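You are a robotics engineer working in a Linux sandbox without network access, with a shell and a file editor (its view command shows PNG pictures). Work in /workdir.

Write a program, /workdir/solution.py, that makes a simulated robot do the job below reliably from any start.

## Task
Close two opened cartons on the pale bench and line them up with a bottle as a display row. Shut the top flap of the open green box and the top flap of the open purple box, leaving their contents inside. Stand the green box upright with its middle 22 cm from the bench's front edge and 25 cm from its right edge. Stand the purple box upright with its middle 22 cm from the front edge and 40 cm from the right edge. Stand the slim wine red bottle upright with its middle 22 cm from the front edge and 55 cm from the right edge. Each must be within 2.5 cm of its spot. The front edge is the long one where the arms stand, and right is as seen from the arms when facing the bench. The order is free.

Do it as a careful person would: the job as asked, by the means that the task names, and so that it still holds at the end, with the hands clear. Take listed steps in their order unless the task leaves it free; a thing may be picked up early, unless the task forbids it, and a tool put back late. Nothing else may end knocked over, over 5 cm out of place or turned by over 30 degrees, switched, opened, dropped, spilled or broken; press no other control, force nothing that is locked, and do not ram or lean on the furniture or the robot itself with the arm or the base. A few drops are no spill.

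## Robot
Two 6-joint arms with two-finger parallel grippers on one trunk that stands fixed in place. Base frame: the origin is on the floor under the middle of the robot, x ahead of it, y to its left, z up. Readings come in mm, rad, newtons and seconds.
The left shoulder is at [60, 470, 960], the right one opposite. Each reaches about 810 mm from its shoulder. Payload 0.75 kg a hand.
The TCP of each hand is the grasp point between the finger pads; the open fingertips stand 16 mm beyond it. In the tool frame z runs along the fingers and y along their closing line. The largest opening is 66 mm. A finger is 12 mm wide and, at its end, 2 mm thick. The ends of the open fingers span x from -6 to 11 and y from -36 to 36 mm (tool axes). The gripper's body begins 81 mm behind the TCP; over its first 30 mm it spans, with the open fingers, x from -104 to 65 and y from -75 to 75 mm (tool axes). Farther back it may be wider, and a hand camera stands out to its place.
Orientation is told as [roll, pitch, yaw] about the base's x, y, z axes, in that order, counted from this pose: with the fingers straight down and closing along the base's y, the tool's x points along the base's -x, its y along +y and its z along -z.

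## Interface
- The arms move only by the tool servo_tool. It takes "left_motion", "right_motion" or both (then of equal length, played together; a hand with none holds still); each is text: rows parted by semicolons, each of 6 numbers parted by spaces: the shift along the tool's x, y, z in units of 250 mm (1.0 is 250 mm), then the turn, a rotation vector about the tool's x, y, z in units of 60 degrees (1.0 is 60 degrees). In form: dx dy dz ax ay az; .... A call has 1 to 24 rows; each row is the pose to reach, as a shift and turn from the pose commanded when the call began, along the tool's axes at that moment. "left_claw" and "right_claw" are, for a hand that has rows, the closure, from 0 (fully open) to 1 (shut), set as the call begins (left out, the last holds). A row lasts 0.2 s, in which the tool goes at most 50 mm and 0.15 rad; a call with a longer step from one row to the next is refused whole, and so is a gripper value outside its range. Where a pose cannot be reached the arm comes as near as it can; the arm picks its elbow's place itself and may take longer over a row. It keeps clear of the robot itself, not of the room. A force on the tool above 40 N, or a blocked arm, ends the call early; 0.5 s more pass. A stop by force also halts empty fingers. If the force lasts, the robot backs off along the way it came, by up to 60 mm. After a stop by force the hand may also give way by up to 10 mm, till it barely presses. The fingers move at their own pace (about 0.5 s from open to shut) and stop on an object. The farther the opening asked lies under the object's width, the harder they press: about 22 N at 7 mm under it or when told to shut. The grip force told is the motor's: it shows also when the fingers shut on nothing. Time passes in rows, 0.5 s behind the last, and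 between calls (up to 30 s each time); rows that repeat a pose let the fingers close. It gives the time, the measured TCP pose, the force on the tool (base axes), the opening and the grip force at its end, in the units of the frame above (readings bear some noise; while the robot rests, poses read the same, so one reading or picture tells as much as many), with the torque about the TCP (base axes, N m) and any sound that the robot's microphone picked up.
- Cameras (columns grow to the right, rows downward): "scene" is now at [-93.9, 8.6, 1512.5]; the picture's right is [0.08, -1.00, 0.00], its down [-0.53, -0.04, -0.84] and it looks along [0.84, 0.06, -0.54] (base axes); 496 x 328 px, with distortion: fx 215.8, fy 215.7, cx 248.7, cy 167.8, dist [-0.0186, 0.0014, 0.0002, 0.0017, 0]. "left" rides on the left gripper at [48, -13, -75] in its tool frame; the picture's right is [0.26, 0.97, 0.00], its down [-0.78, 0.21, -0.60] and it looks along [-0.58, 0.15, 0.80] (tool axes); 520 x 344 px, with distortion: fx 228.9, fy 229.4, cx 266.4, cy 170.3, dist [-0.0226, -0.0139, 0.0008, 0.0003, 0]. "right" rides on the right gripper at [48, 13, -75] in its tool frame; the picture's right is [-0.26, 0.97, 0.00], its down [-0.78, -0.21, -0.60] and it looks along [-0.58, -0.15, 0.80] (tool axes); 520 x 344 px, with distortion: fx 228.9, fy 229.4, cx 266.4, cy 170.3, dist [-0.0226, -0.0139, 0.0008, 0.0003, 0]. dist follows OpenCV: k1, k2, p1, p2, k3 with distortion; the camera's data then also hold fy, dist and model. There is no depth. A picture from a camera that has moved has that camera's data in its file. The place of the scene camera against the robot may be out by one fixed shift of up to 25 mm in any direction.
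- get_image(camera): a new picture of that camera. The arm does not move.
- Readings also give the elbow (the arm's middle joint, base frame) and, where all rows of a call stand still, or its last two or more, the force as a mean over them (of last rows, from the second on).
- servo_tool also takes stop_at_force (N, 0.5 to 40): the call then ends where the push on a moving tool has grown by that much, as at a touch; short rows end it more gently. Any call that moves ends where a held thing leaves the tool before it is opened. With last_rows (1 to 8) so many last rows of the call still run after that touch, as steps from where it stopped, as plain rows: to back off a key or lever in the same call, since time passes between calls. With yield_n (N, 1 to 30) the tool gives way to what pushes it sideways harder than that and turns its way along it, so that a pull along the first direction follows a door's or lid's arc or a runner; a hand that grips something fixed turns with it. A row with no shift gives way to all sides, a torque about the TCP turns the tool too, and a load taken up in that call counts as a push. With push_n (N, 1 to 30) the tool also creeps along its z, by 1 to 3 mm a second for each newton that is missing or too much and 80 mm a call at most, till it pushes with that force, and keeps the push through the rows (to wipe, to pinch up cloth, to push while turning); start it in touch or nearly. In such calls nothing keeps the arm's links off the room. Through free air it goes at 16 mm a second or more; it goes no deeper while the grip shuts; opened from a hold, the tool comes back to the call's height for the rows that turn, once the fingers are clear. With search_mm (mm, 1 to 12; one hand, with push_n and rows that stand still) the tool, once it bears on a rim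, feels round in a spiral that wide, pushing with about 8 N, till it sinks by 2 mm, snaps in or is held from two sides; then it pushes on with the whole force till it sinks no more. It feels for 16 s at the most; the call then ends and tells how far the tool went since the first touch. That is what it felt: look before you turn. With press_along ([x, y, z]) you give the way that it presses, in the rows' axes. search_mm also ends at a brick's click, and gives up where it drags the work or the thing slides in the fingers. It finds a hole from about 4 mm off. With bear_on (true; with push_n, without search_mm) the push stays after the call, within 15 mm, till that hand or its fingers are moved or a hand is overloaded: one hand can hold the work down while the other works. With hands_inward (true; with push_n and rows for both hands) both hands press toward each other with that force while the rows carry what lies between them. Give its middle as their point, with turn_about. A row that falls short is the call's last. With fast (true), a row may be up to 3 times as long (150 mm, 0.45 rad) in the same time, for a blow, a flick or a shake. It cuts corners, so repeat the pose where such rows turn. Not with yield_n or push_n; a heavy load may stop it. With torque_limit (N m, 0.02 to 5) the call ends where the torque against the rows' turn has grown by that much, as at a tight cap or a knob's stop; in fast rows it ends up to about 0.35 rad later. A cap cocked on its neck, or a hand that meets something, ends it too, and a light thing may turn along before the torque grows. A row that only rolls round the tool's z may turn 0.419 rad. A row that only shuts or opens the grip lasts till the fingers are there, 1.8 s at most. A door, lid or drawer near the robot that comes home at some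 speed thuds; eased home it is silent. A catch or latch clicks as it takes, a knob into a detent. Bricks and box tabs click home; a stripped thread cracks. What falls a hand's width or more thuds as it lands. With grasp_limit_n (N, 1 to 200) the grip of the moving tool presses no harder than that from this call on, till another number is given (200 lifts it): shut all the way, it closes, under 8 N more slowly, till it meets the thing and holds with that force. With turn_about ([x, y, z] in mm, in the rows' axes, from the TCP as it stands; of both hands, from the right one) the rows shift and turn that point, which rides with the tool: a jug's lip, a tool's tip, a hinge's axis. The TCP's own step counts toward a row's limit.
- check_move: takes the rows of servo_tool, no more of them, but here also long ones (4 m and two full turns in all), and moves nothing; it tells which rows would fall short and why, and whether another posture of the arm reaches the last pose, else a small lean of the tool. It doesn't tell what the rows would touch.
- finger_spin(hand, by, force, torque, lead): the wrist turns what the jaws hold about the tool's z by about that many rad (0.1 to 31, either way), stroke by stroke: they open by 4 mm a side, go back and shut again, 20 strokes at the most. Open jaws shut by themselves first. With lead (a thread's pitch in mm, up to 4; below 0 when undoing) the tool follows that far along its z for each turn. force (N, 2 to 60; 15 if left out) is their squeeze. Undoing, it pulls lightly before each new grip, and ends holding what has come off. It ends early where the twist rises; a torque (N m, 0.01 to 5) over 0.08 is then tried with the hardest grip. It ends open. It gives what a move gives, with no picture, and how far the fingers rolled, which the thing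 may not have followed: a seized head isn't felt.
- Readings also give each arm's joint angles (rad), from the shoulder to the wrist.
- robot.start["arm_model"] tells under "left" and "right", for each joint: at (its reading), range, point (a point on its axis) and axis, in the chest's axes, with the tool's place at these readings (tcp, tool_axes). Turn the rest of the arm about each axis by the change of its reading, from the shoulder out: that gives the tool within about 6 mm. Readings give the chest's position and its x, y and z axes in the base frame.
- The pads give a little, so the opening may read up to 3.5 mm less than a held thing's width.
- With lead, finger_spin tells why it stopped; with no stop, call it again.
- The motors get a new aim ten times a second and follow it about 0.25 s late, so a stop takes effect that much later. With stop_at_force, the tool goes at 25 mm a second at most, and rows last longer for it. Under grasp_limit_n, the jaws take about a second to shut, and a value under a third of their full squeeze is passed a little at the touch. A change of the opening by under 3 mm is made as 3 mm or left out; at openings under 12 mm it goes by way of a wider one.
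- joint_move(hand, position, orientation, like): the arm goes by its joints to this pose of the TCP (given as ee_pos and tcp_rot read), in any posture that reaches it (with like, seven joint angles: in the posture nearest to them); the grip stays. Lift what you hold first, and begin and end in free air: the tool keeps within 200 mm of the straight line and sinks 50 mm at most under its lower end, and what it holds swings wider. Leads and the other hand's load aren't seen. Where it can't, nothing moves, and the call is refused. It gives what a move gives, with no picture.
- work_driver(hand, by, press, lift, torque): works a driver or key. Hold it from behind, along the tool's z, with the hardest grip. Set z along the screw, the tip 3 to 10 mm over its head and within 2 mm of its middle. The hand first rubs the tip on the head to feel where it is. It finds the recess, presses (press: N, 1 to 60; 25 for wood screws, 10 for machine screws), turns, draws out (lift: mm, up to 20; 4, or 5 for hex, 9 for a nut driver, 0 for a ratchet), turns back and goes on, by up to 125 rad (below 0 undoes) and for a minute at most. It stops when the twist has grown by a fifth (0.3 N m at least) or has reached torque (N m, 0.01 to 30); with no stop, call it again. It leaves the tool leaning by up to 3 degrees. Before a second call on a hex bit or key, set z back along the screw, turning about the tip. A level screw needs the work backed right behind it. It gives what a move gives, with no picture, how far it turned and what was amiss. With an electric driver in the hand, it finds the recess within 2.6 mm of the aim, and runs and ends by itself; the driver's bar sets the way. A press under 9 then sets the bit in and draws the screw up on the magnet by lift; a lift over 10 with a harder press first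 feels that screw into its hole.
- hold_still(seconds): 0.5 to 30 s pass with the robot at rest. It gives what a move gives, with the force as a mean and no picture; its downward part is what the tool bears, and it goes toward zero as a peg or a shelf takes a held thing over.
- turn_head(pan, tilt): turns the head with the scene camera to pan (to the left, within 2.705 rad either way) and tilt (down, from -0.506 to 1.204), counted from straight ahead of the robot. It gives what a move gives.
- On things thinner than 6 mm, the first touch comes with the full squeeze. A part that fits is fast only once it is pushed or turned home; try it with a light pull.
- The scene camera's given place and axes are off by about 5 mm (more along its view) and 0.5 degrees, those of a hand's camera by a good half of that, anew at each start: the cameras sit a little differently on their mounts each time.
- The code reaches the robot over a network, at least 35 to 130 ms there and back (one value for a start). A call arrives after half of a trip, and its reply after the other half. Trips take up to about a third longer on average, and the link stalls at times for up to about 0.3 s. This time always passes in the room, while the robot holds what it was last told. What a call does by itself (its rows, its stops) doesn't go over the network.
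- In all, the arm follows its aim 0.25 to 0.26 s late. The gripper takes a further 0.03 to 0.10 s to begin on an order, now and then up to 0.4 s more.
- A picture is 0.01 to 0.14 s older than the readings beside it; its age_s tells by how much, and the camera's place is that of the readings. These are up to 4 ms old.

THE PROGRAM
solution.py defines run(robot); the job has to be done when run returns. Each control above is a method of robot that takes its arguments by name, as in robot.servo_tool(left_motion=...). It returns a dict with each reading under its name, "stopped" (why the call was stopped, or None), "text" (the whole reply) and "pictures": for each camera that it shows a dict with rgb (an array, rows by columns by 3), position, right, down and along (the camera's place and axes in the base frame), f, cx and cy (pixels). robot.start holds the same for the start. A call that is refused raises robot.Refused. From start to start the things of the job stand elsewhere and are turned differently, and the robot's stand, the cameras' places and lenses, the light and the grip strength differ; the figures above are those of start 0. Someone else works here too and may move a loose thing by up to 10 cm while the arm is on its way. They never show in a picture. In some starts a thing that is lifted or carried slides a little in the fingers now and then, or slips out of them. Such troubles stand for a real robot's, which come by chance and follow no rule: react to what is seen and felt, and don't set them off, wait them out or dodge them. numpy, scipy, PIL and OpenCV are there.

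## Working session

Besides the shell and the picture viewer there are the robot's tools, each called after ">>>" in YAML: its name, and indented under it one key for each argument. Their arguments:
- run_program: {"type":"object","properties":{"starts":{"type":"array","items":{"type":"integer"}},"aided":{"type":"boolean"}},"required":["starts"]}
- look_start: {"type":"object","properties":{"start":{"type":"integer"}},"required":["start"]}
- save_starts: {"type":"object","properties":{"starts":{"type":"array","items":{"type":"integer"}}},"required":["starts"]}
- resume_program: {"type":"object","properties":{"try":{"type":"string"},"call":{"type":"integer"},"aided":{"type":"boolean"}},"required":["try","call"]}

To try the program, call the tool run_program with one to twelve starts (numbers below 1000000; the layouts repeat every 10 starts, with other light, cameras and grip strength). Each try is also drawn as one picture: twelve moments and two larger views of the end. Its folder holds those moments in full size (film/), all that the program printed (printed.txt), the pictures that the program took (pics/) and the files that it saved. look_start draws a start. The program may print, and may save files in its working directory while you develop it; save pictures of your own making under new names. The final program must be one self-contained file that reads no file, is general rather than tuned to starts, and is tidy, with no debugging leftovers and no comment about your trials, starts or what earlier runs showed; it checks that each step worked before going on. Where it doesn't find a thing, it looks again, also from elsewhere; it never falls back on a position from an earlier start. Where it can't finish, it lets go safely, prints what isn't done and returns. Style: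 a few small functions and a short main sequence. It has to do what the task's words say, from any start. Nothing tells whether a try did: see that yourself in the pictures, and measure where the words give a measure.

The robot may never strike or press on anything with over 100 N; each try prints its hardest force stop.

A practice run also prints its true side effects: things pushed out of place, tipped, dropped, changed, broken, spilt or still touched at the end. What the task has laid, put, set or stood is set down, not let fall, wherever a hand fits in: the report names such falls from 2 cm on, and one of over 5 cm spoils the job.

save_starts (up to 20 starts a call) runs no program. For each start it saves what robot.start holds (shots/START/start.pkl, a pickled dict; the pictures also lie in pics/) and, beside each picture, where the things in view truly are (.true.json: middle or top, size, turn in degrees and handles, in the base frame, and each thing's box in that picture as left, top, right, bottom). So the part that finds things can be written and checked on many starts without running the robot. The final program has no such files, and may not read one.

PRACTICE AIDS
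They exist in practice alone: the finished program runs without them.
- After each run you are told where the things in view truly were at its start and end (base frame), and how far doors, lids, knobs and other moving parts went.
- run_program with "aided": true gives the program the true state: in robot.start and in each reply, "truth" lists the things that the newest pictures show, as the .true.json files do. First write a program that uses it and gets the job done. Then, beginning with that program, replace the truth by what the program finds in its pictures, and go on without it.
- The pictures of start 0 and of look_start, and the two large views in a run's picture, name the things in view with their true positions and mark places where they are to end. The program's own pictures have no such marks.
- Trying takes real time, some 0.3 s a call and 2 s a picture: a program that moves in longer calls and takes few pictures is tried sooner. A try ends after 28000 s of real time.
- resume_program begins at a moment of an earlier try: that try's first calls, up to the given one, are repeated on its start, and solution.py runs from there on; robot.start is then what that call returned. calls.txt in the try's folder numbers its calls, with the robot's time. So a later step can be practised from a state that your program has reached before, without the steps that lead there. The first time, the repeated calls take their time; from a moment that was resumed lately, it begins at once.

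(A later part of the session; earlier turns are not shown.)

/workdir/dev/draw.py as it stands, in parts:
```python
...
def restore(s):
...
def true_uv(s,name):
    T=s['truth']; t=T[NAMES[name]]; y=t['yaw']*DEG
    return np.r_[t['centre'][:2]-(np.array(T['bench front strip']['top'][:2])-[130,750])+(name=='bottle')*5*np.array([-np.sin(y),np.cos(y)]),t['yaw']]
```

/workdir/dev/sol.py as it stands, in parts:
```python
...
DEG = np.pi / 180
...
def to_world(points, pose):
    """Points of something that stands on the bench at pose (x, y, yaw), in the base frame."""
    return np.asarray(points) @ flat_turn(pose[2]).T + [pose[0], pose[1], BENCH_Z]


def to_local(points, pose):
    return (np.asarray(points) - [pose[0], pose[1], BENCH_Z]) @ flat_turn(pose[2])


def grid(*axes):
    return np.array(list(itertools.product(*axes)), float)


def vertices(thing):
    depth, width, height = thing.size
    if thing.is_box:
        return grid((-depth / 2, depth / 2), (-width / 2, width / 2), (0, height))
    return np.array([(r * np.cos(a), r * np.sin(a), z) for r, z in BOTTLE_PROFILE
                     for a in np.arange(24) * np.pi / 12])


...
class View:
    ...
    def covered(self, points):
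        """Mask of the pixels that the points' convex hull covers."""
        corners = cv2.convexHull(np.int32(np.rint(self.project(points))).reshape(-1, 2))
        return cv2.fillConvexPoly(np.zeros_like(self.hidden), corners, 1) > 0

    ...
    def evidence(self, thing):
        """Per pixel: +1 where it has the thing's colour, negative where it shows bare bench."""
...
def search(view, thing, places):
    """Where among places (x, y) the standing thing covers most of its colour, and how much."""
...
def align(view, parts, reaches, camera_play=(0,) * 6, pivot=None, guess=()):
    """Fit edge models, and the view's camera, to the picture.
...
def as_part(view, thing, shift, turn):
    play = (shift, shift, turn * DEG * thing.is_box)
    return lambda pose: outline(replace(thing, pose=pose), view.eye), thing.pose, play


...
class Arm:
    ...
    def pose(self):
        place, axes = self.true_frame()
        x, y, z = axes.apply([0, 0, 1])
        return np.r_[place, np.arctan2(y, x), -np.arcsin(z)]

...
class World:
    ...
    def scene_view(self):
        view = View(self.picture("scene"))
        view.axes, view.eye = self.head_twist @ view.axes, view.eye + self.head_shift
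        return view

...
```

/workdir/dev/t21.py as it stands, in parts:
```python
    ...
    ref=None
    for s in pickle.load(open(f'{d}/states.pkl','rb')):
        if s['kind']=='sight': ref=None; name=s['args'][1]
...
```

```bash
cd /workdir/dev && export OMP_NUM_THREADS=1 && cat > t31.py <<'EOF'
"""all fits from a wide set of guesses, for each survey picture"""
import sys
from draw import *
R=[]
for d in sys.argv[2:]:
    seen=set()
    for s in pickle.load(open(f'{d}/states.pkl','rb')):
        if s['kind']!='survey' or 'pic' not in s or s['bench'] is None: continue
        w=restore(s); view=w.scene_view()
        places = to_world(grid(range(20, 380, 6), range(20, 1000, 6), [0]), w.bench)[:, :2]
        for n,t in w.things.items():
            tr=true_uv(s,n); key=(n,round(tr[0]/10),round(tr[1]/10),t.is_open)
            if key in seen: continue
            seen.add(key)
            g,score=search(view,t,places); ev=view.evidence(t); F=[]
            uv=lambda p:np.r_[to_local([*p[:2],0],w.bench)[:2],(p[2]-w.bench[2])/DEG]-tr-[2,2,0]
            for o in [None,*grid((0,-16,12),(0,-14,14),np.array((0,-15,15,-30,30) if t.is_box else (0,))*DEG)]:
                p0=t.pose if o is None else tuple(g.pose+o)
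                (p,),(m,)=align(view,[as_part(view,replace(t,pose=p0),20,10)],(5,3,2,2))
                mask=view.covered(to_world(vertices(t),p)); ring=(cv2.dilate(np.uint8(mask),np.ones((9,9)))>0)&~mask
                F.append(np.r_[[99]*3 if o is None else o,uv(p),m,ev[mask].mean(),np.maximum(ev[ring],0).mean(),abs(p[2]-g.pose[2])])
            R.append(dict(d=d[8:],n=s['n'],name=n,score=score,start=uv(g.pose),F=np.array(F)))
pickle.dump(R,open(sys.argv[1],'wb'))
EOF
(timeout 570 python3 t31.py /tmp/f1.pkl ../runs/015* ../runs/010* ../runs/013* & timeout 570 python3 t31.py /tmp/f2.pkl ../runs/011* ../runs/012_start3? ../runs/009_start[68]; wait)
cat > t32.py <<'EOF'
import pickle,numpy as np
np.set_printoptions(precision=2,suppress=True,linewidth=200)
R=pickle.load(open('/tmp/f1.pkl','rb'))+pickle.load(open('/tmp/f2.pkl','rb'))
for n in('green box','purple box','bottle'):
    S=[r for r in R if r['name']==n]; st=np.array([r['start'][:2] for r in S]); print(n,len(S),'start err',st.min(0),st.max(0),'min score',min(r['score'] for r in S))
    for a,b in((0,0),(0,1),(0.5,1),(0,2)):
        M=[]
        for r in S:
            F=r['F']; e=np.hypot(F[:,3],F[:,4]); sc=F[:,6]+a*F[:,7]-b*F[:,8]-.1*F[:,9]; good=e<9
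            cold=good&(F[:,0]<99)
            M.append((sc[good].max(initial=-1)-sc[e>12].max(initial=-1),sc[cold].max(initial=-1)-sc[e>12].max(initial=-1),F[good,6].max(initial=0),cold.sum()))
        M=np.array(M); print('  ',a,b,'margin',np.sort(M[:,0])[:4],'cold',np.sort(M[:,1])[:4],'match',np.sort(M[:,2])[:3],'hits',np.sort(M[:,3])[:4])
EOF
python3 t32.py
```

```text
green box 91 start err [-24.  -5.] [-4.2  9. ] min score 0.5619360522832721
   0 0 margin [0.01 0.05 0.06 0.06] cold [0.01 0.05 0.06 0.06] match [0.73 0.81 0.82] hits [17. 19. 20. 20.]
   0 1 margin [0.01 0.05 0.06 0.07] cold [0.01 0.05 0.06 0.07] match [0.73 0.81 0.82] hits [17. 19. 20. 20.]
   0.5 1 margin [0.02 0.03 0.07 0.07] cold [0.02 0.03 0.07 0.07] match [0.73 0.81 0.82] hits [17. 19. 20. 20.]
   0 2 margin [0.01 0.05 0.06 0.07] cold [0.01 0.05 0.06 0.07] match [0.73 0.81 0.82] hits [17. 19. 20. 20.]
purple box 111 start err [-13. -20.] [33.  4.] min score 0.6464824204255516
   0 0 margin [0.11 0.11 0.12 0.12] cold [0.1  0.11 0.12 0.12] match [0.77 0.79 0.79] hits [10. 10. 14. 15.]
   0 1 margin [0.1  0.11 0.14 0.14] cold [0.1  0.11 0.14 0.14] match [0.77 0.79 0.79] hits [10. 10. 14. 15.]
   0.5 1 margin [0.1  0.12 0.12 0.13] cold [0.1  0.12 0.12 0.13] match [0.77 0.79 0.79] hits [10. 10. 14. 15.]
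   0 2 margin [0.1  0.11 0.14 0.14] cold [0.1  0.11 0.14 0.14] match [0.77 0.79 0.79] hits [10. 10. 14. 15.]
bottle 69 start err [-15.85  -8.62] [-0.19 10.6 ] min score 0.6467527021493561
   0 0 margin [0.02 0.14 0.19 0.2 ] cold [0.02 0.14 0.19 0.2 ] match [0.7  0.74 0.76] hits [5. 5. 5. 5.]
   0 1 margin [0.08 0.17 0.21 0.21] cold [0.08 0.17 0.21 0.21] match [0.7  0.74 0.76] hits [5. 5. 5. 5.]
   0.5 1 margin [0.12 0.22 0.22 0.23] cold [0.12 0.22 0.22 0.23] match [0.7  0.74 0.76] hits [5. 5. 5. 5.]
   0 2 margin [0.14 0.2  0.23 0.23] cold [0.14 0.2  0.23 0.23] match [0.7  0.74 0.76] hits [5. 5. 5. 5.]
```

```bash
cd /workdir/dev && wc -l sol.py && cmp sol.py ../solution.py; sed -n 1,520p sol.py
```

```text
975 sol.py
"""Shut two cartons and stand them in a row with a bottle.

Lengths are in mm, angles in rad. Places are in the base frame as the scene camera sees it; each
arm learns from its own camera how its readings differ from that. A hand pose is
(x, y, z, heading, pitch) of the fingers, with the hand camera on top.
"""
import heapq
import itertools
from contextlib import suppress
from dataclasses import dataclass, replace

import cv2
import numpy as np
from scipy.optimize import least_squares
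from scipy.spatial import ConvexHull
from scipy.spatial.transform import Rotation

DEG = np.pi / 180
BENCH_Z = 860.0
PARKING = [(220, 100), (110, 100), (220, 720), (100, 760), (90, 280), (90, 480)]
TOLERANCE = 12.0            # a thing farther than this from its spot is moved
GRIP_PITCH = 15 * DEG
LIFT = np.array([0, 0, 16.0, 0, 0])     # things are carried just clear of the bench
GRIP_FORCE = 16.0           # N; gentle on thin card
MAX_STEPS = 24


class Trouble(Exception):
    """A step did not go as planned; the hand withdraws and the job is planned anew."""


# ------------------------------------------------------------------ the things

@dataclass(frozen=True)
class Thing:
    name: str
    size: tuple             # depth, width between the fingers, height
    weight: float           # kg
    grip: float             # height at which it is gripped
    spot: tuple             # its goal, from the bench's front and right edges
    lid: float = 0.0        # least brightness of a box's shut lid, against its front and the bench
    is_open: bool = False   # a box's flap is hinged on the box's +y side
    pose: tuple = None      # x, y, yaw

    @property
    def is_box(self):
        return self.lid > 0


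THINGS = [Thing("green box", (56.4, 42.1, 152.3), 0.2, 112, (220, 250), lid=1.55, is_open=True),
          Thing("purple box", (76.0, 53.7, 213.5), 0.6, 155, (220, 400), lid=0.6, is_open=True),
          Thing("bottle", (49.0, 49.0, 255.0), 0.45, 150, (220, 550))]
BOTTLE_PROFILE = [(19, 0), (24.2, 7), (24.4, 184), (21.8, 200), (15.5, 216)]    # radius, height
BOTTLE_REDNESS = [(165, 0.3), (170, 4), (205, 4), (220, -1.5)]                  # height, weight


def flat_turn(angle):
    c, s = np.cos(angle), np.sin(angle)
    return np.array([[c, -s, 0], [s, c, 0], [0, 0, 1]])


def to_world(points, pose):
    """Points of something that stands on the bench at pose (x, y, yaw), in the base frame."""
    return np.asarray(points) @ flat_turn(pose[2]).T + [pose[0], pose[1], BENCH_Z]


def to_local(points, pose):
    return (np.asarray(points) - [pose[0], pose[1], BENCH_Z]) @ flat_turn(pose[2])


def grid(*axes):
    return np.array(list(itertools.product(*axes)), float)


def vertices(thing):
    depth, width, height = thing.size
    if thing.is_box:
        return grid((-depth / 2, depth / 2), (-width / 2, width / 2), (0, height))
    return np.array([(r * np.cos(a), r * np.sin(a), z) for r, z in BOTTLE_PROFILE
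                     for a in np.arange(24) * np.pi / 12])


def edge_samples(points):
    """Points along the edges of a convex solid, with their directions and both faces' normals."""
    hull, rows = ConvexHull(points), []
    normals = hull.equations[:, :3]
    for (i, k), j in np.ndenumerate(hull.neighbors):
        if i < j and normals[i] @ normals[j] < 0.99999:
            a, b = points[np.delete(hull.simplices[i], k)]
            length = np.linalg.norm(b - a)
            rows += [np.r_[p, (b - a) / length, normals[i], normals[j]]
                     for p in np.linspace(a, b, int(length / 6) + 3)[1:-1]]
    return np.split(np.array(rows), 4, axis=1)


EDGES = {thing.name: edge_samples(vertices(thing)) for thing in THINGS}


def outline(thing, eye):
    """The edges that can be seen from eye: points, directions and, on the silhouette, the way out."""
    points, directions, first, second = EDGES[thing.name]
    sight = to_local(eye, thing.pose) - points
    a, b = ((sight * normal).sum(1) / np.linalg.norm(sight, axis=1) for normal in (first, second))
    # A glossy face seen at a grazing angle mirrors the bench; the collar hides the bottle's far shoulder.
    rim = (a * b < 0) & (np.maximum(a, b) > 0.16 if thing.is_box else points[:, 2] < points[:, 2].max() - 1)
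    seen = rim | ((a > 0) & (b > 0) & ((first * second).sum(1) < 0.5))
    return points[seen], directions[seen], ((first + second) * rim[:, None])[seen]


def segments(*lines):
    """Edges, in the form of an outline, along lines given as (start, end, number of points)."""
    points = [np.linspace(a, b, n) for a, b, n in lines]
    steps = np.vstack([np.gradient(p, axis=0) for p in points])
    return np.vstack(points), steps / np.linalg.norm(steps, axis=1)[:, None], 0 * steps


BENCH_EDGES = segments(((0, 15, 0), (0, 900, 0), 70), ((15, 0, 0), (480, 0, 0), 40))


# ------------------------------------------------------------------ seeing

class View:
    """A picture, white-balanced on the bench, with its camera and the pixels the robot hides."""

    def __init__(self, picture, axes=None, eye=None):
        self.lens = picture
        self.axes = np.array([picture[k] for k in ("right", "down", "along")]).T if axes is None else axes
        self.eye = np.array(picture["position"], float) if eye is None else eye
        self.image = cv2.GaussianBlur(np.float32(picture["rgb"]), (0, 0), 0.8)
        self.hidden = np.zeros(self.image.shape[:2], np.uint8)
        pixels = self.project(grid(range(340, 660, 8), range(-380, 500, 8), [BENCH_Z]))
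        colours = sample(self.image, pixels[self.shows(pixels)])
        order = np.argsort(colours.sum(1))
        self.image /= colours[order[int(0.7 * len(order)):int(0.95 * len(order))]].mean(0)

    def project(self, points, axes=None, eye=None):
        p = (points - (self.eye if eye is None else eye)) @ (self.axes if axes is None else axes)
        depth = np.maximum(p[..., 2], 0.2 * np.hypot(p[..., 0], p[..., 1]) + 1e-6)
        x, y = p[..., 0] / depth, p[..., 1] / depth
        (k1, k2, p1, p2, k3), r = self.lens["dist"], np.minimum(x * x + y * y, 2.8)
        radial = 1 + r * (k1 + r * (k2 + r * k3))
        u = x * radial + 2 * p1 * x * y + p2 * (r + 2 * x * x)
        v = y * radial + 2 * p2 * x * y + p1 * (r + 2 * y * y)
        return np.stack([self.lens["f"] * u + self.lens["cx"], self.lens["fy"] * v + self.lens["cy"]], -1)

    def shows(self, pixels):
        inside = ((pixels > 2) & (pixels < np.array(self.hidden.shape[::-1]) - 3)).all(-1)
        return inside & (sample(self.hidden, pixels) == 0)

    def covered(self, points):
        """Mask of the pixels that the points' convex hull covers."""
        corners = cv2.convexHull(np.int32(np.rint(self.project(points))).reshape(-1, 2))
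        return cv2.fillConvexPoly(np.zeros_like(self.hidden), corners, 1) > 0

    def find_edges(self, edges, pose, reach):
        """For each point of an outline: the nearest edge in the picture, its normal and a weight."""
        pixels, onward, outward = (self.project(to_world(edges[0] + step, pose)) for step in (0, *edges[1:]))
        normals = (onward - pixels)[:, ::-1] * [1, -1]
        normals /= np.linalg.norm(normals, axis=1)[:, None] + 1e-9
        paler_side = ((outward - pixels) * normals).sum(1)[:, None]
        steps = np.arange(-reach - 1, reach + 1.01, 0.5)
        across = np.float32(pixels[:, None] + normals[:, None] * steps[:, None])
        profile = cv2.remap(self.image, across, None, cv2.INTER_CUBIC, borderMode=cv2.BORDER_REPLICATE)
        change = profile[:, 2:] - profile[:, :-2]
        slope = np.linalg.norm(change, axis=2)
        ceiling = np.where(change[:, 1:-1].sum(2) * paler_side < 0, 0.07, 0.25)
        before, at, after, steps = slope[:, :-2], slope[:, 1:-1], slope[:, 2:], steps[2:-2]
        peaks = (at >= before) & (at > after) & self.shows(across[:, 2:-2])
        score = peaks * np.minimum(at, ceiling) * np.exp(-0.75 * (steps / reach) ** 2)
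        best = np.arange(len(pixels)), score.argmax(1)
        fine = np.clip((before - after)[best] / ((before - 2 * at + after)[best] - 1e-9), -1, 1) / 4
        weights = np.clip((score[best] - 0.03) / 0.12, 0, 1) * self.shows(pixels)
        return pixels + normals * (steps[best[1]] + fine)[:, None], normals, weights

    def evidence(self, thing):
        """Per pixel: +1 where it has the thing's colour, negative where it shows bare bench."""
        smooth = cv2.GaussianBlur(self.image, (0, 0), 0.8)
        r, g, b = np.moveaxis(np.log(smooth + 0.05), 2, 0)
        if thing.name == "green box":
            hue = np.minimum((g - np.maximum(r, b) - 0.02) / 0.06, (-0.45 - g) / 0.2)
        elif thing.name == "purple box":
            hue = np.minimum((np.minimum(r, b) - g - 0.08) / 0.12, (0.5 - r + b) / 0.15)
        else:
            hue = np.minimum((r - g - 0.1 - 2 * np.abs(b - g)) / 0.2, (-0.3 - r) / 0.2)
        hue = np.clip(hue, 0, 1)
        bare = np.clip((smooth.min(2) - 0.6) / 0.2, 0, 1) * (1 - hue)
        return np.float32(hue - 0.4 * bare)


def sample(image, pixels):
    columns = np.clip(np.rint(pixels[..., 0]), 0, image.shape[1] - 1).astype(int)
    rows = np.clip(np.rint(pixels[..., 1]), 0, image.shape[0] - 1).astype(int)
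    return image[rows, columns]


def search(view, thing, places):
    """Where among places (x, y) the standing thing covers most of its colour, and how much."""
    yaw = thing.pose[2] if thing.pose else 0.0
    spread = 0.35 if thing.is_box else 0.2
    body = grid((-spread, spread), (-spread, 0, spread), np.linspace(0.02, 0.98, 16)) * thing.size
    weights = np.ones(len(body)) if thing.is_box else np.interp(body[:, 2], *zip(*BOTTLE_REDNESS))
    pixels = view.project(to_world(body, (0, 0, yaw)) + np.c_[places, np.zeros(len(places))][:, None])
    scores = (sample(view.evidence(thing), pixels) * view.shows(pixels) * weights).mean(1)
    best = places[scores.argmax()]
    good = (scores >= scores.max() - 0.02) & (np.linalg.norm(places - best, axis=1) < 30)
    return replace(thing, pose=(*places[good].mean(0), yaw)), scores.max()


def align(view, parts, reaches, camera_play=(0,) * 6, pivot=None, guess=()):
    """Fit edge models, and the view's camera, to the picture.

    parts holds (edges as a function of pose, pose, play of the pose); a play is the expected
    error, 0 for what is fixed. The camera turns about pivot and begins at guess, in units of its
    play. Gives the poses and, for each, the share of its edges that match.
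    """
    axes, eye = view.axes, view.eye
    pivot = eye if pivot is None else pivot
    play = np.r_[camera_play, np.ravel([part[2] for part in parts])]
    starts, free = np.array([part[1] for part in parts], float), play > 0

    def unpack(x):
        change = np.zeros(len(play))
        change[free] = x * play[free]
        turn = Rotation.from_rotvec(change[3:6]).as_matrix()
        return turn @ axes, pivot + change[:3] + turn @ (eye - pivot), starts + change[6:].reshape(-1, 3)

    def misses(x):
        *camera, poses = unpack(x)
        points = np.vstack([to_world(m[0], pose) for m, pose in zip(models, poses)])
        return ((view.project(points, *camera) - found) * normals).sum(1)

    x = np.r_[guess, np.zeros(len(play) - len(guess))][free]
    view.axes, view.eye, poses = unpack(x)
    for reach in reaches:
        models = [part[0](pose) for part, pose in zip(parts, poses)]
        nearest = [view.find_edges(model, pose, reach) for model, pose in zip(models, poses)]
        found, normals, weights = map(np.concatenate, zip(*nearest))
        for scale in (reach, reach / 2):
            trust = np.sqrt(weights) / (1 + (misses(x) / scale) ** 2) / (reach / 2)
            x = least_squares(lambda x: np.r_[trust * misses(x), x], x, max_nfev=3).x
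        view.axes, view.eye, poses = unpack(x)
    cuts = np.cumsum([len(m[0]) for m in models])[:-1]
    hits = np.split((weights > 0) * np.exp(-(misses(x) / 1.5) ** 2), cuts)
    shown = [view.shows(view.project(to_world(m[0], pose))) for m, pose in zip(models, poses)]
    return [tuple(pose) for pose in poses], [h.sum() / max(s.sum(), 20) for h, s in zip(hits, shown)]


def colour_guesses(view, things, play, pivot):
    """Corrections of the camera, in units of play, that put the things' outlines round their colours."""
    guesses, scores = np.random.default_rng(0).normal(size=(8000, 6)), 0
    shifts, turns = (guesses * play)[:, None, :3], Rotation.from_rotvec((guesses * play)[:, 3:]).as_matrix()
    for thing in things:
        points, _, outward = (column[::3] for column in outline(thing, view.eye))
        evidence = view.evidence(thing)
        for width in (3, 9):
            rims = (to_world(points + side * outward, thing.pose) for side in (-width, width))
            inner, outer = (view.project((rim - pivot - shifts) @ turns + pivot) for rim in rims)
            contrast = sample(evidence, inner) - sample(evidence, outer)
            scores += (contrast * view.shows(inner) * view.shows(outer)).sum(1)
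    return guesses[np.argsort(-scores)[:12]]


def as_part(view, thing, shift, turn):
    play = (shift, shift, turn * DEG * thing.is_box)
    return lambda pose: outline(replace(thing, pose=pose), view.eye), thing.pose, play


def find_bench(view):
    """Pose of the bench's front right corner, from where the pale top ends."""
    pale = np.clip(view.image.min(2), 0.5, 0.85)
    xs, ys = np.arange(120, 700, 4), np.arange(-800, 400, 4)
    plane = grid(xs, ys, [0]).reshape(len(xs), len(ys), 3)
    options = []
    for yaw in np.arange(-12, 13) * DEG:
        top = sample(pale, view.project(to_world(plane, (0, 0, yaw))))
        front = np.median((top[4:] - top[:-4])[:90, ys > -250], axis=1)
        i = front.argmax() + 2
        right = np.median((top[:, 4:] - top[:, :-4])[i + 4:i + 60, :160], axis=0)
        corner = to_world([xs[i], ys[right.argmax() + 2], 0], (0, 0, yaw))
        sharpness = (top[i + 1] - top[i - 1])[ys > -250].mean()
        options.append((sharpness, min(front.max(), right.max()), (*corner[:2], yaw)))
    _, contrast, pose = max(options)
    if contrast < 0.08:
        raise Trouble("the bench's edges are not seen")
    return pose


def find_thing(view, thing, bench):
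    """The thing where it stands on the front of the bench, or None."""
    places = to_world(grid(range(20, 380, 6), range(20, 1000, 6), [0]), bench)[:, :2]
    thing, score = search(view, thing, places)
    if score < 0.3:
        return None
    x, y, yaw = thing.pose
    fits = []
    for shift, turn in itertools.product((0, -16, 12), (0, -15, 15, -30, 30) if thing.is_box else (0,)):
        guess = replace(thing, pose=(x + shift, y, yaw + turn * DEG))
        (pose,), (match,) = align(view, [as_part(view, guess, 20, 10)], (5, 3, 2, 2))
        fits.append((match - 0.1 * abs(pose[2] - yaw), pose))
    match, pose = max(fits)
    return replace(thing, pose=pose) if match > 0.45 else None


def mouth_shows(view, box):
    """Whether the dark inside of the box is seen where its lid, or the lid's free corner, belongs."""
    depth, width, height = box.size
    span = np.linspace(-0.4, 0.4, 12)
    patches = (grid(span * depth, span * width, [height]),
               grid([-depth / 2], span[:5] * width, [height + 2, height + 3]),
               grid([-depth / 2], span * width, height - np.arange(5, 30, 4)))
    lid, corner, face = (np.percentile(sample(view.image, view.project(to_world(p, box.pose))).mean(1), 30)
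                         for p in patches)
    return bool(min(lid, corner) < box.lid * np.sqrt(face))


def has_slipped(before, now, thing):
    """Whether two pictures of a held thing differ where its top would pass in a slide of over 8 mm."""
    layers = [before.covered(corners) * 1 + before.covered(corners[corners[:, 2] == corners[:, 2].max()])
              for corners in (to_world(vertices(thing) - [0, 0, slide], thing.pose) for slide in (8, 15))]
    first, second = (cv2.GaussianBlur(np.float32(view.lens["rgb"]), (0, 0), 1.5) + 20 for view in (before, now))
    change = np.log(second / first)[layers[0] != layers[1]]
    return (np.abs(change).max(1) + 2 * np.ptp(change, axis=1)).mean() > 0.75


# ------------------------------------------------------------------ the arms

UPPER_ARM, FOREARM, HAND = np.array([60.0, 0, 300]), 300.0, 200.0
MAX_REACH = 572.0           # shoulder to wrist; beyond it joint friction reads like a collision
JOINT_LOW = np.array([-2.0, -1.6, 0.3, -2.9, 0.25, -2.9])
JOINT_HIGH = np.array([2.0, 1.15, 2.95, 2.9, 2.05, 2.9])
BIAS_SPREAD = np.r_[np.array([0.6, 0.5, 0.6, 2, 2.5, 2.5]) * DEG, 18, 18, 3]
BIAS_DRIFT = np.r_[np.array([0.15, 0.15, 0.15, 0.4, 0.4, 0.4]) * DEG, 3, 3, 2]
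SIGHT_NOISE = np.repeat([0.7, 0.4 * DEG], 3)
# Balls (x, y, z, radius in the tool's frame) that cover a shut finger and the rest of the hand.
FINGER_BALLS = np.array([(4, 2, 10, 6), (4, 5, -6, 9), (3, 9, -24, 14), (3, 17, -52, 22)], float)
HAND_BALLS = np.array([(x, y, -100, 25) for x in (-15, 15) for y in (-54, -18, 18, 54)]
                      + [(48, -13, -95, 22), (48, 13, -95, 22), (-48, 0, -115, 26), (-80, 0, -108, 32),
                         (0, 0, -145, 42), (0, 0, -200, 52)], float)
# Edges of the open finger on the tool's +y side: its end, its lower and its upper rim.
FINGER_RIMS = [((7.5, 33, 15.3), (-0.3, 33, 15.3), 5), ((-3.5, 33, 4.8), (-14.3, 33, -48), 16),
               ((11.5, 33.6, 5.5), (16.3, 42.6, -17), 12)]
FINGER_EDGES = segments(*[(np.multiply(a, m), np.multiply(b, m), n)
                          for a, b, n in FINGER_RIMS for m in ((1, 1, 1), (1, -1, 1))])
FINGER_HULL = np.array([(11, 32, 16), (-1.3, 33, 15.3), (-15.7, 33, -55), (-20, 33, -74), (0, 75, -70),
                        (24, 57, -50), (17, 43.8, -20)])


def tool_axes(poses):
    poses = np.atleast_2d(poses)
    return Rotation.from_euler("ZYZ", np.c_[poses[:, 3], poses[:, 4] + np.pi / 2, np.full(len(poses), np.pi)])


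def between(poses, step):
    """Poses at most step apart along the straight lines through the given ones."""
    path = [np.asarray(poses[0], float)]
    for a, b in zip(poses, poses[1:]):
        length = np.linalg.norm(np.subtract(b, a) * [1, 1, 1, HAND, HAND])
        path += list(np.linspace(a, b, int(length / step) + 2)[1:])


class JointLag:
    """Learns how far each soft joint rests from its command, by direction of travel, reach and load."""

    def __init__(self):
        self.direction = np.zeros(6)
        self.weights = np.outer([0.003, 0, 0.007, 0.004, 0.004, 0.004], [0, 1, 0, 0, 0])
        self.weights[1] = -0.019, 0.017, -0.022, 0.006, -0.034
        self.weights[2, 4] = -0.009
        self.cover = np.tile(np.diag([0.006, 0.002, 0.005, 0.002, 0.008]) ** 2, (6, 1, 1))

    @staticmethod
    def features(q, direction, load):
        reach = (60 * np.cos(q[1]) + 300 * np.sin(q[1]) + FOREARM * np.sin(q[1] + q[2])) / 400 - 1
        return np.array([(1, way, reach, reach * way, load * (reach + 1)) for way in direction])

    def command(self, start, path, load):
        """Joint commands that make the joints follow path."""
        commands = []
        for q in path:
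            moving = np.abs(q - start) > 0.002
            self.direction = np.where(moving, np.sign(q - start), self.direction)
            start = np.where(moving, q, start)
            commands.append(q + (self.weights * self.features(q, self.direction, load)).sum(1))
        return np.array(commands)

    def learn(self, command, before, after, load):
        """A Kalman step for each joint that has moved."""
        for j, f in enumerate(self.features(after, self.direction, load)):
            if abs(after[j] - before[j]) > 0.003:
                self.cover[j, 0, 0] += 0.001 ** 2
                miss = command[j] - after[j] - self.weights[j] @ f
                gain = self.cover[j] @ f / (f @ self.cover[j] @ f + 0.002 ** 2 + (miss / 2) ** 2)
                self.weights[j] += gain * np.clip(miss, -0.015, 0.015)
                self.cover[j] -= np.outer(gain, f @ self.cover[j])


class Arm:
    """One arm: its kinematics, how its readings are off, and its moves."""

    def __init__(self, robot, side):
        self.robot, self.side, self.reply = robot, side, robot.start
        sign = 1.0 if side == "right" else -1.0
        self.signs = np.array([sign, 1, 1, sign, 1, sign])
        self.shoulder = np.array([60, -470 * sign, 960])
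        self.rest = np.array([330, -380 * sign, 1230, 0, GRIP_PITCH])
        self.bias, self.offset = np.zeros(6), np.zeros(3)       # true joints and place against the read ones
        self.cover, self.calibrated = np.diag(BIAS_SPREAD) ** 2, False
        self.lag, self.load, self.mount = JointLag(), 0.0, None
        self.commanded = self.forward(self.joints())

    def read(self, name):
        return np.array(self.reply[f"{self.side}_{name}"], float)

    def joints(self):
        return np.delete(self.read("joint angles"), 2) * self.signs

    def read_axes(self):
        return Rotation.from_euler("xyz", self.read("tcp_rot")) * Rotation.from_euler("y", np.pi)

    def pose(self):
        place, axes = self.true_frame()
        x, y, z = axes.apply([0, 0, 1])
        return np.r_[place, np.arctan2(y, x), -np.arcsin(z)]

    def true_frame(self, change=0):
        place, axes = self.forward(self.joints() + self.bias + change)
        return place + self.offset, axes

    def calibrate(self, place, axes):
        """A Kalman step on the joints' bias and the frame's offset, from a sighted pose of the hand."""
        here, turned = self.true_frame()
        frames = [(place, axes), *map(self.true_frame, np.eye(6) * 1e-4)]
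        miss, *slopes = [np.r_[p - here, (a * turned.inv()).as_rotvec()] for p, a in frames]
        jacobian = np.c_[np.transpose(slopes) / 1e-4, np.eye(6, 3)]
        self.cover += np.diag(BIAS_DRIFT) ** 2
        spread = jacobian @ self.cover @ jacobian.T + np.diag(SIGHT_NOISE) ** 2
        gain = self.cover @ jacobian.T @ np.linalg.inv(spread)
        self.cover -= gain @ jacobian @ self.cover
        self.bias, self.offset = np.split(np.r_[self.bias, self.offset] + gain @ miss, [6])
        self.calibrated = True

    def forward(self, q):
        upper = Rotation.from_euler("ZY", q[:2])
        fore = upper * Rotation.from_euler("Y", q[2])
        tool = fore * Rotation.from_euler("ZYZ", q[3:])
        wrist = self.shoulder + upper.apply(UPPER_ARM) + fore.apply([0, 0, FOREARM])
        return wrist + tool.apply([0, 0, HAND]), tool

    def inverse(self, poses):
        """Joint angles, elbow places and shoulder-to-wrist distances for the poses."""
        tool = tool_axes(poses)
        wrist = poses[:, :3] - self.offset - tool.apply([0, 0, HAND]) - self.shoulder
        reach, upper = np.linalg.norm(wrist, axis=1), np.linalg.norm(UPPER_ARM)
        swing, slant = np.arctan2(wrist[:, 1], wrist[:, 0]), np.arccos(wrist[:, 2] / reach)
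        a, b = (np.arccos(np.clip((near ** 2 + reach ** 2 - far ** 2) / (2 * near * reach), -1, 1))
                for near, far in ((upper, FOREARM), (FOREARM, upper)))
        lift = slant - a - np.arctan2(UPPER_ARM[0], UPPER_ARM[2])
        fore = Rotation.from_euler("ZY", np.c_[swing, slant + b])
        q = np.c_[swing, lift, slant + b - lift, (fore.inv() * tool).as_euler("ZYZ")]
        return q - self.bias, self.shoulder + self.offset + wrist - fore.apply([0, 0, FOREARM]), reach

    def reaches(self, poses, slack=0.0):
        q, _, reach = self.inverse(poses)
        return (reach.max() < MAX_REACH + slack and ((q > JOINT_LOW) & (q < JOINT_HIGH)).all()
                and np.abs(np.diff(q, axis=0)).max(initial=0) < 0.4)

    def balls(self, poses, opening):
        """Balls (x, y, z, radius) that cover hand and arm at each of the poses."""
        finger = FINGER_BALLS + [0, opening / 2, 0, 0]
        hand = np.vstack([finger, finger * [1, -1, 1, 1], HAND_BALLS])
        centres = poses[:, None, :3] + np.einsum("nij,kj->nki", tool_axes(poses).as_matrix(), hand[:, :3])
        elbow = self.inverse(poses)[1]
        links = np.vstack([np.linspace(elbow, end, 9) for end in (centres[:, -1], self.shoulder + 0 * elbow)])
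        return np.vstack([np.c_[centres.reshape(-1, 3), np.tile(hand[:, 3], len(poses))],
                          np.c_[links.reshape(-1, 3), np.full(18 * len(poses), 42)]])

    def send(self, commands, claw=None):
        """Play joint commands as rows of servo_tool, split so that no row is too long."""
        targets = [self.commanded]
        for place, axes in map(self.forward, commands):
            last, last_axes = targets[-1]
            turn = (last_axes.inv() * axes).as_rotvec()
            count = int(max(np.linalg.norm(place - last) / 45, np.linalg.norm(turn) / 0.13)) + 1
            targets += [(last + (place - last) * t, last_axes * Rotation.from_rotvec(turn * t))
                        for t in np.arange(1, count + 1) / count]
        for first in range(1, len(targets), 24):
            part, (origin, axes) = targets[first:first + 24], self.commanded
            rows = [np.r_[axes.inv().apply(p - origin) / 250, (axes.inv() * a).as_rotvec() / (60 * DEG)]
                    for p, a in part]
            order = {f"{self.side}_motion": "; ".join(" ".join(f"{v:.5f}" for v in row) for row in rows)}
            if claw is not None:
                order.update({f"{self.side}_claw": claw, "grasp_limit_n": GRIP_FORCE})
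            try:
                self.reply, self.commanded = self.robot.servo_tool(**order), part[-1]
            except self.robot.Refused as refusal:
                raise Trouble(f"{self.side} arm: {refusal}") from refusal
            if self.reply["stopped"] or "out of reach" in self.reply["text"]:
                reason = self.reply["stopped"] or "a pose was out of reach"
                self.anchor()
                raise Trouble(f"{self.side} arm: {reason}")

    def anchor(self):
        """After a call has ended early, command the pose that the arm is in."""
        self.commanded, self.lag.direction = (self.read("ee_pos"), self.read_axes()), np.zeros(6)
        with suppress(self.robot.Refused):
            self.reply = self.robot.joint_move(hand=self.side, position=self.read("ee_pos").tolist(),
                                               orientation=self.read("tcp_rot").tolist(),
                                               like=self.read("joint angles").tolist())

    def follow(self, path, claw=None, free=True):
        before = self.joints()
        commands = self.lag.command(before, np.vstack([path, path[-1:]]), self.load)
        self.send(commands, claw)
        if free:
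            self.lag.learn(commands[-1], before, self.joints(), self.load)

    def move(self, *poses, speed=130, claw=None, free=True):
        """Go through the poses in straight lines; free tells that nothing is to be touched."""
        path = between([self.pose(), *poses], speed * 0.2)[1:]
```

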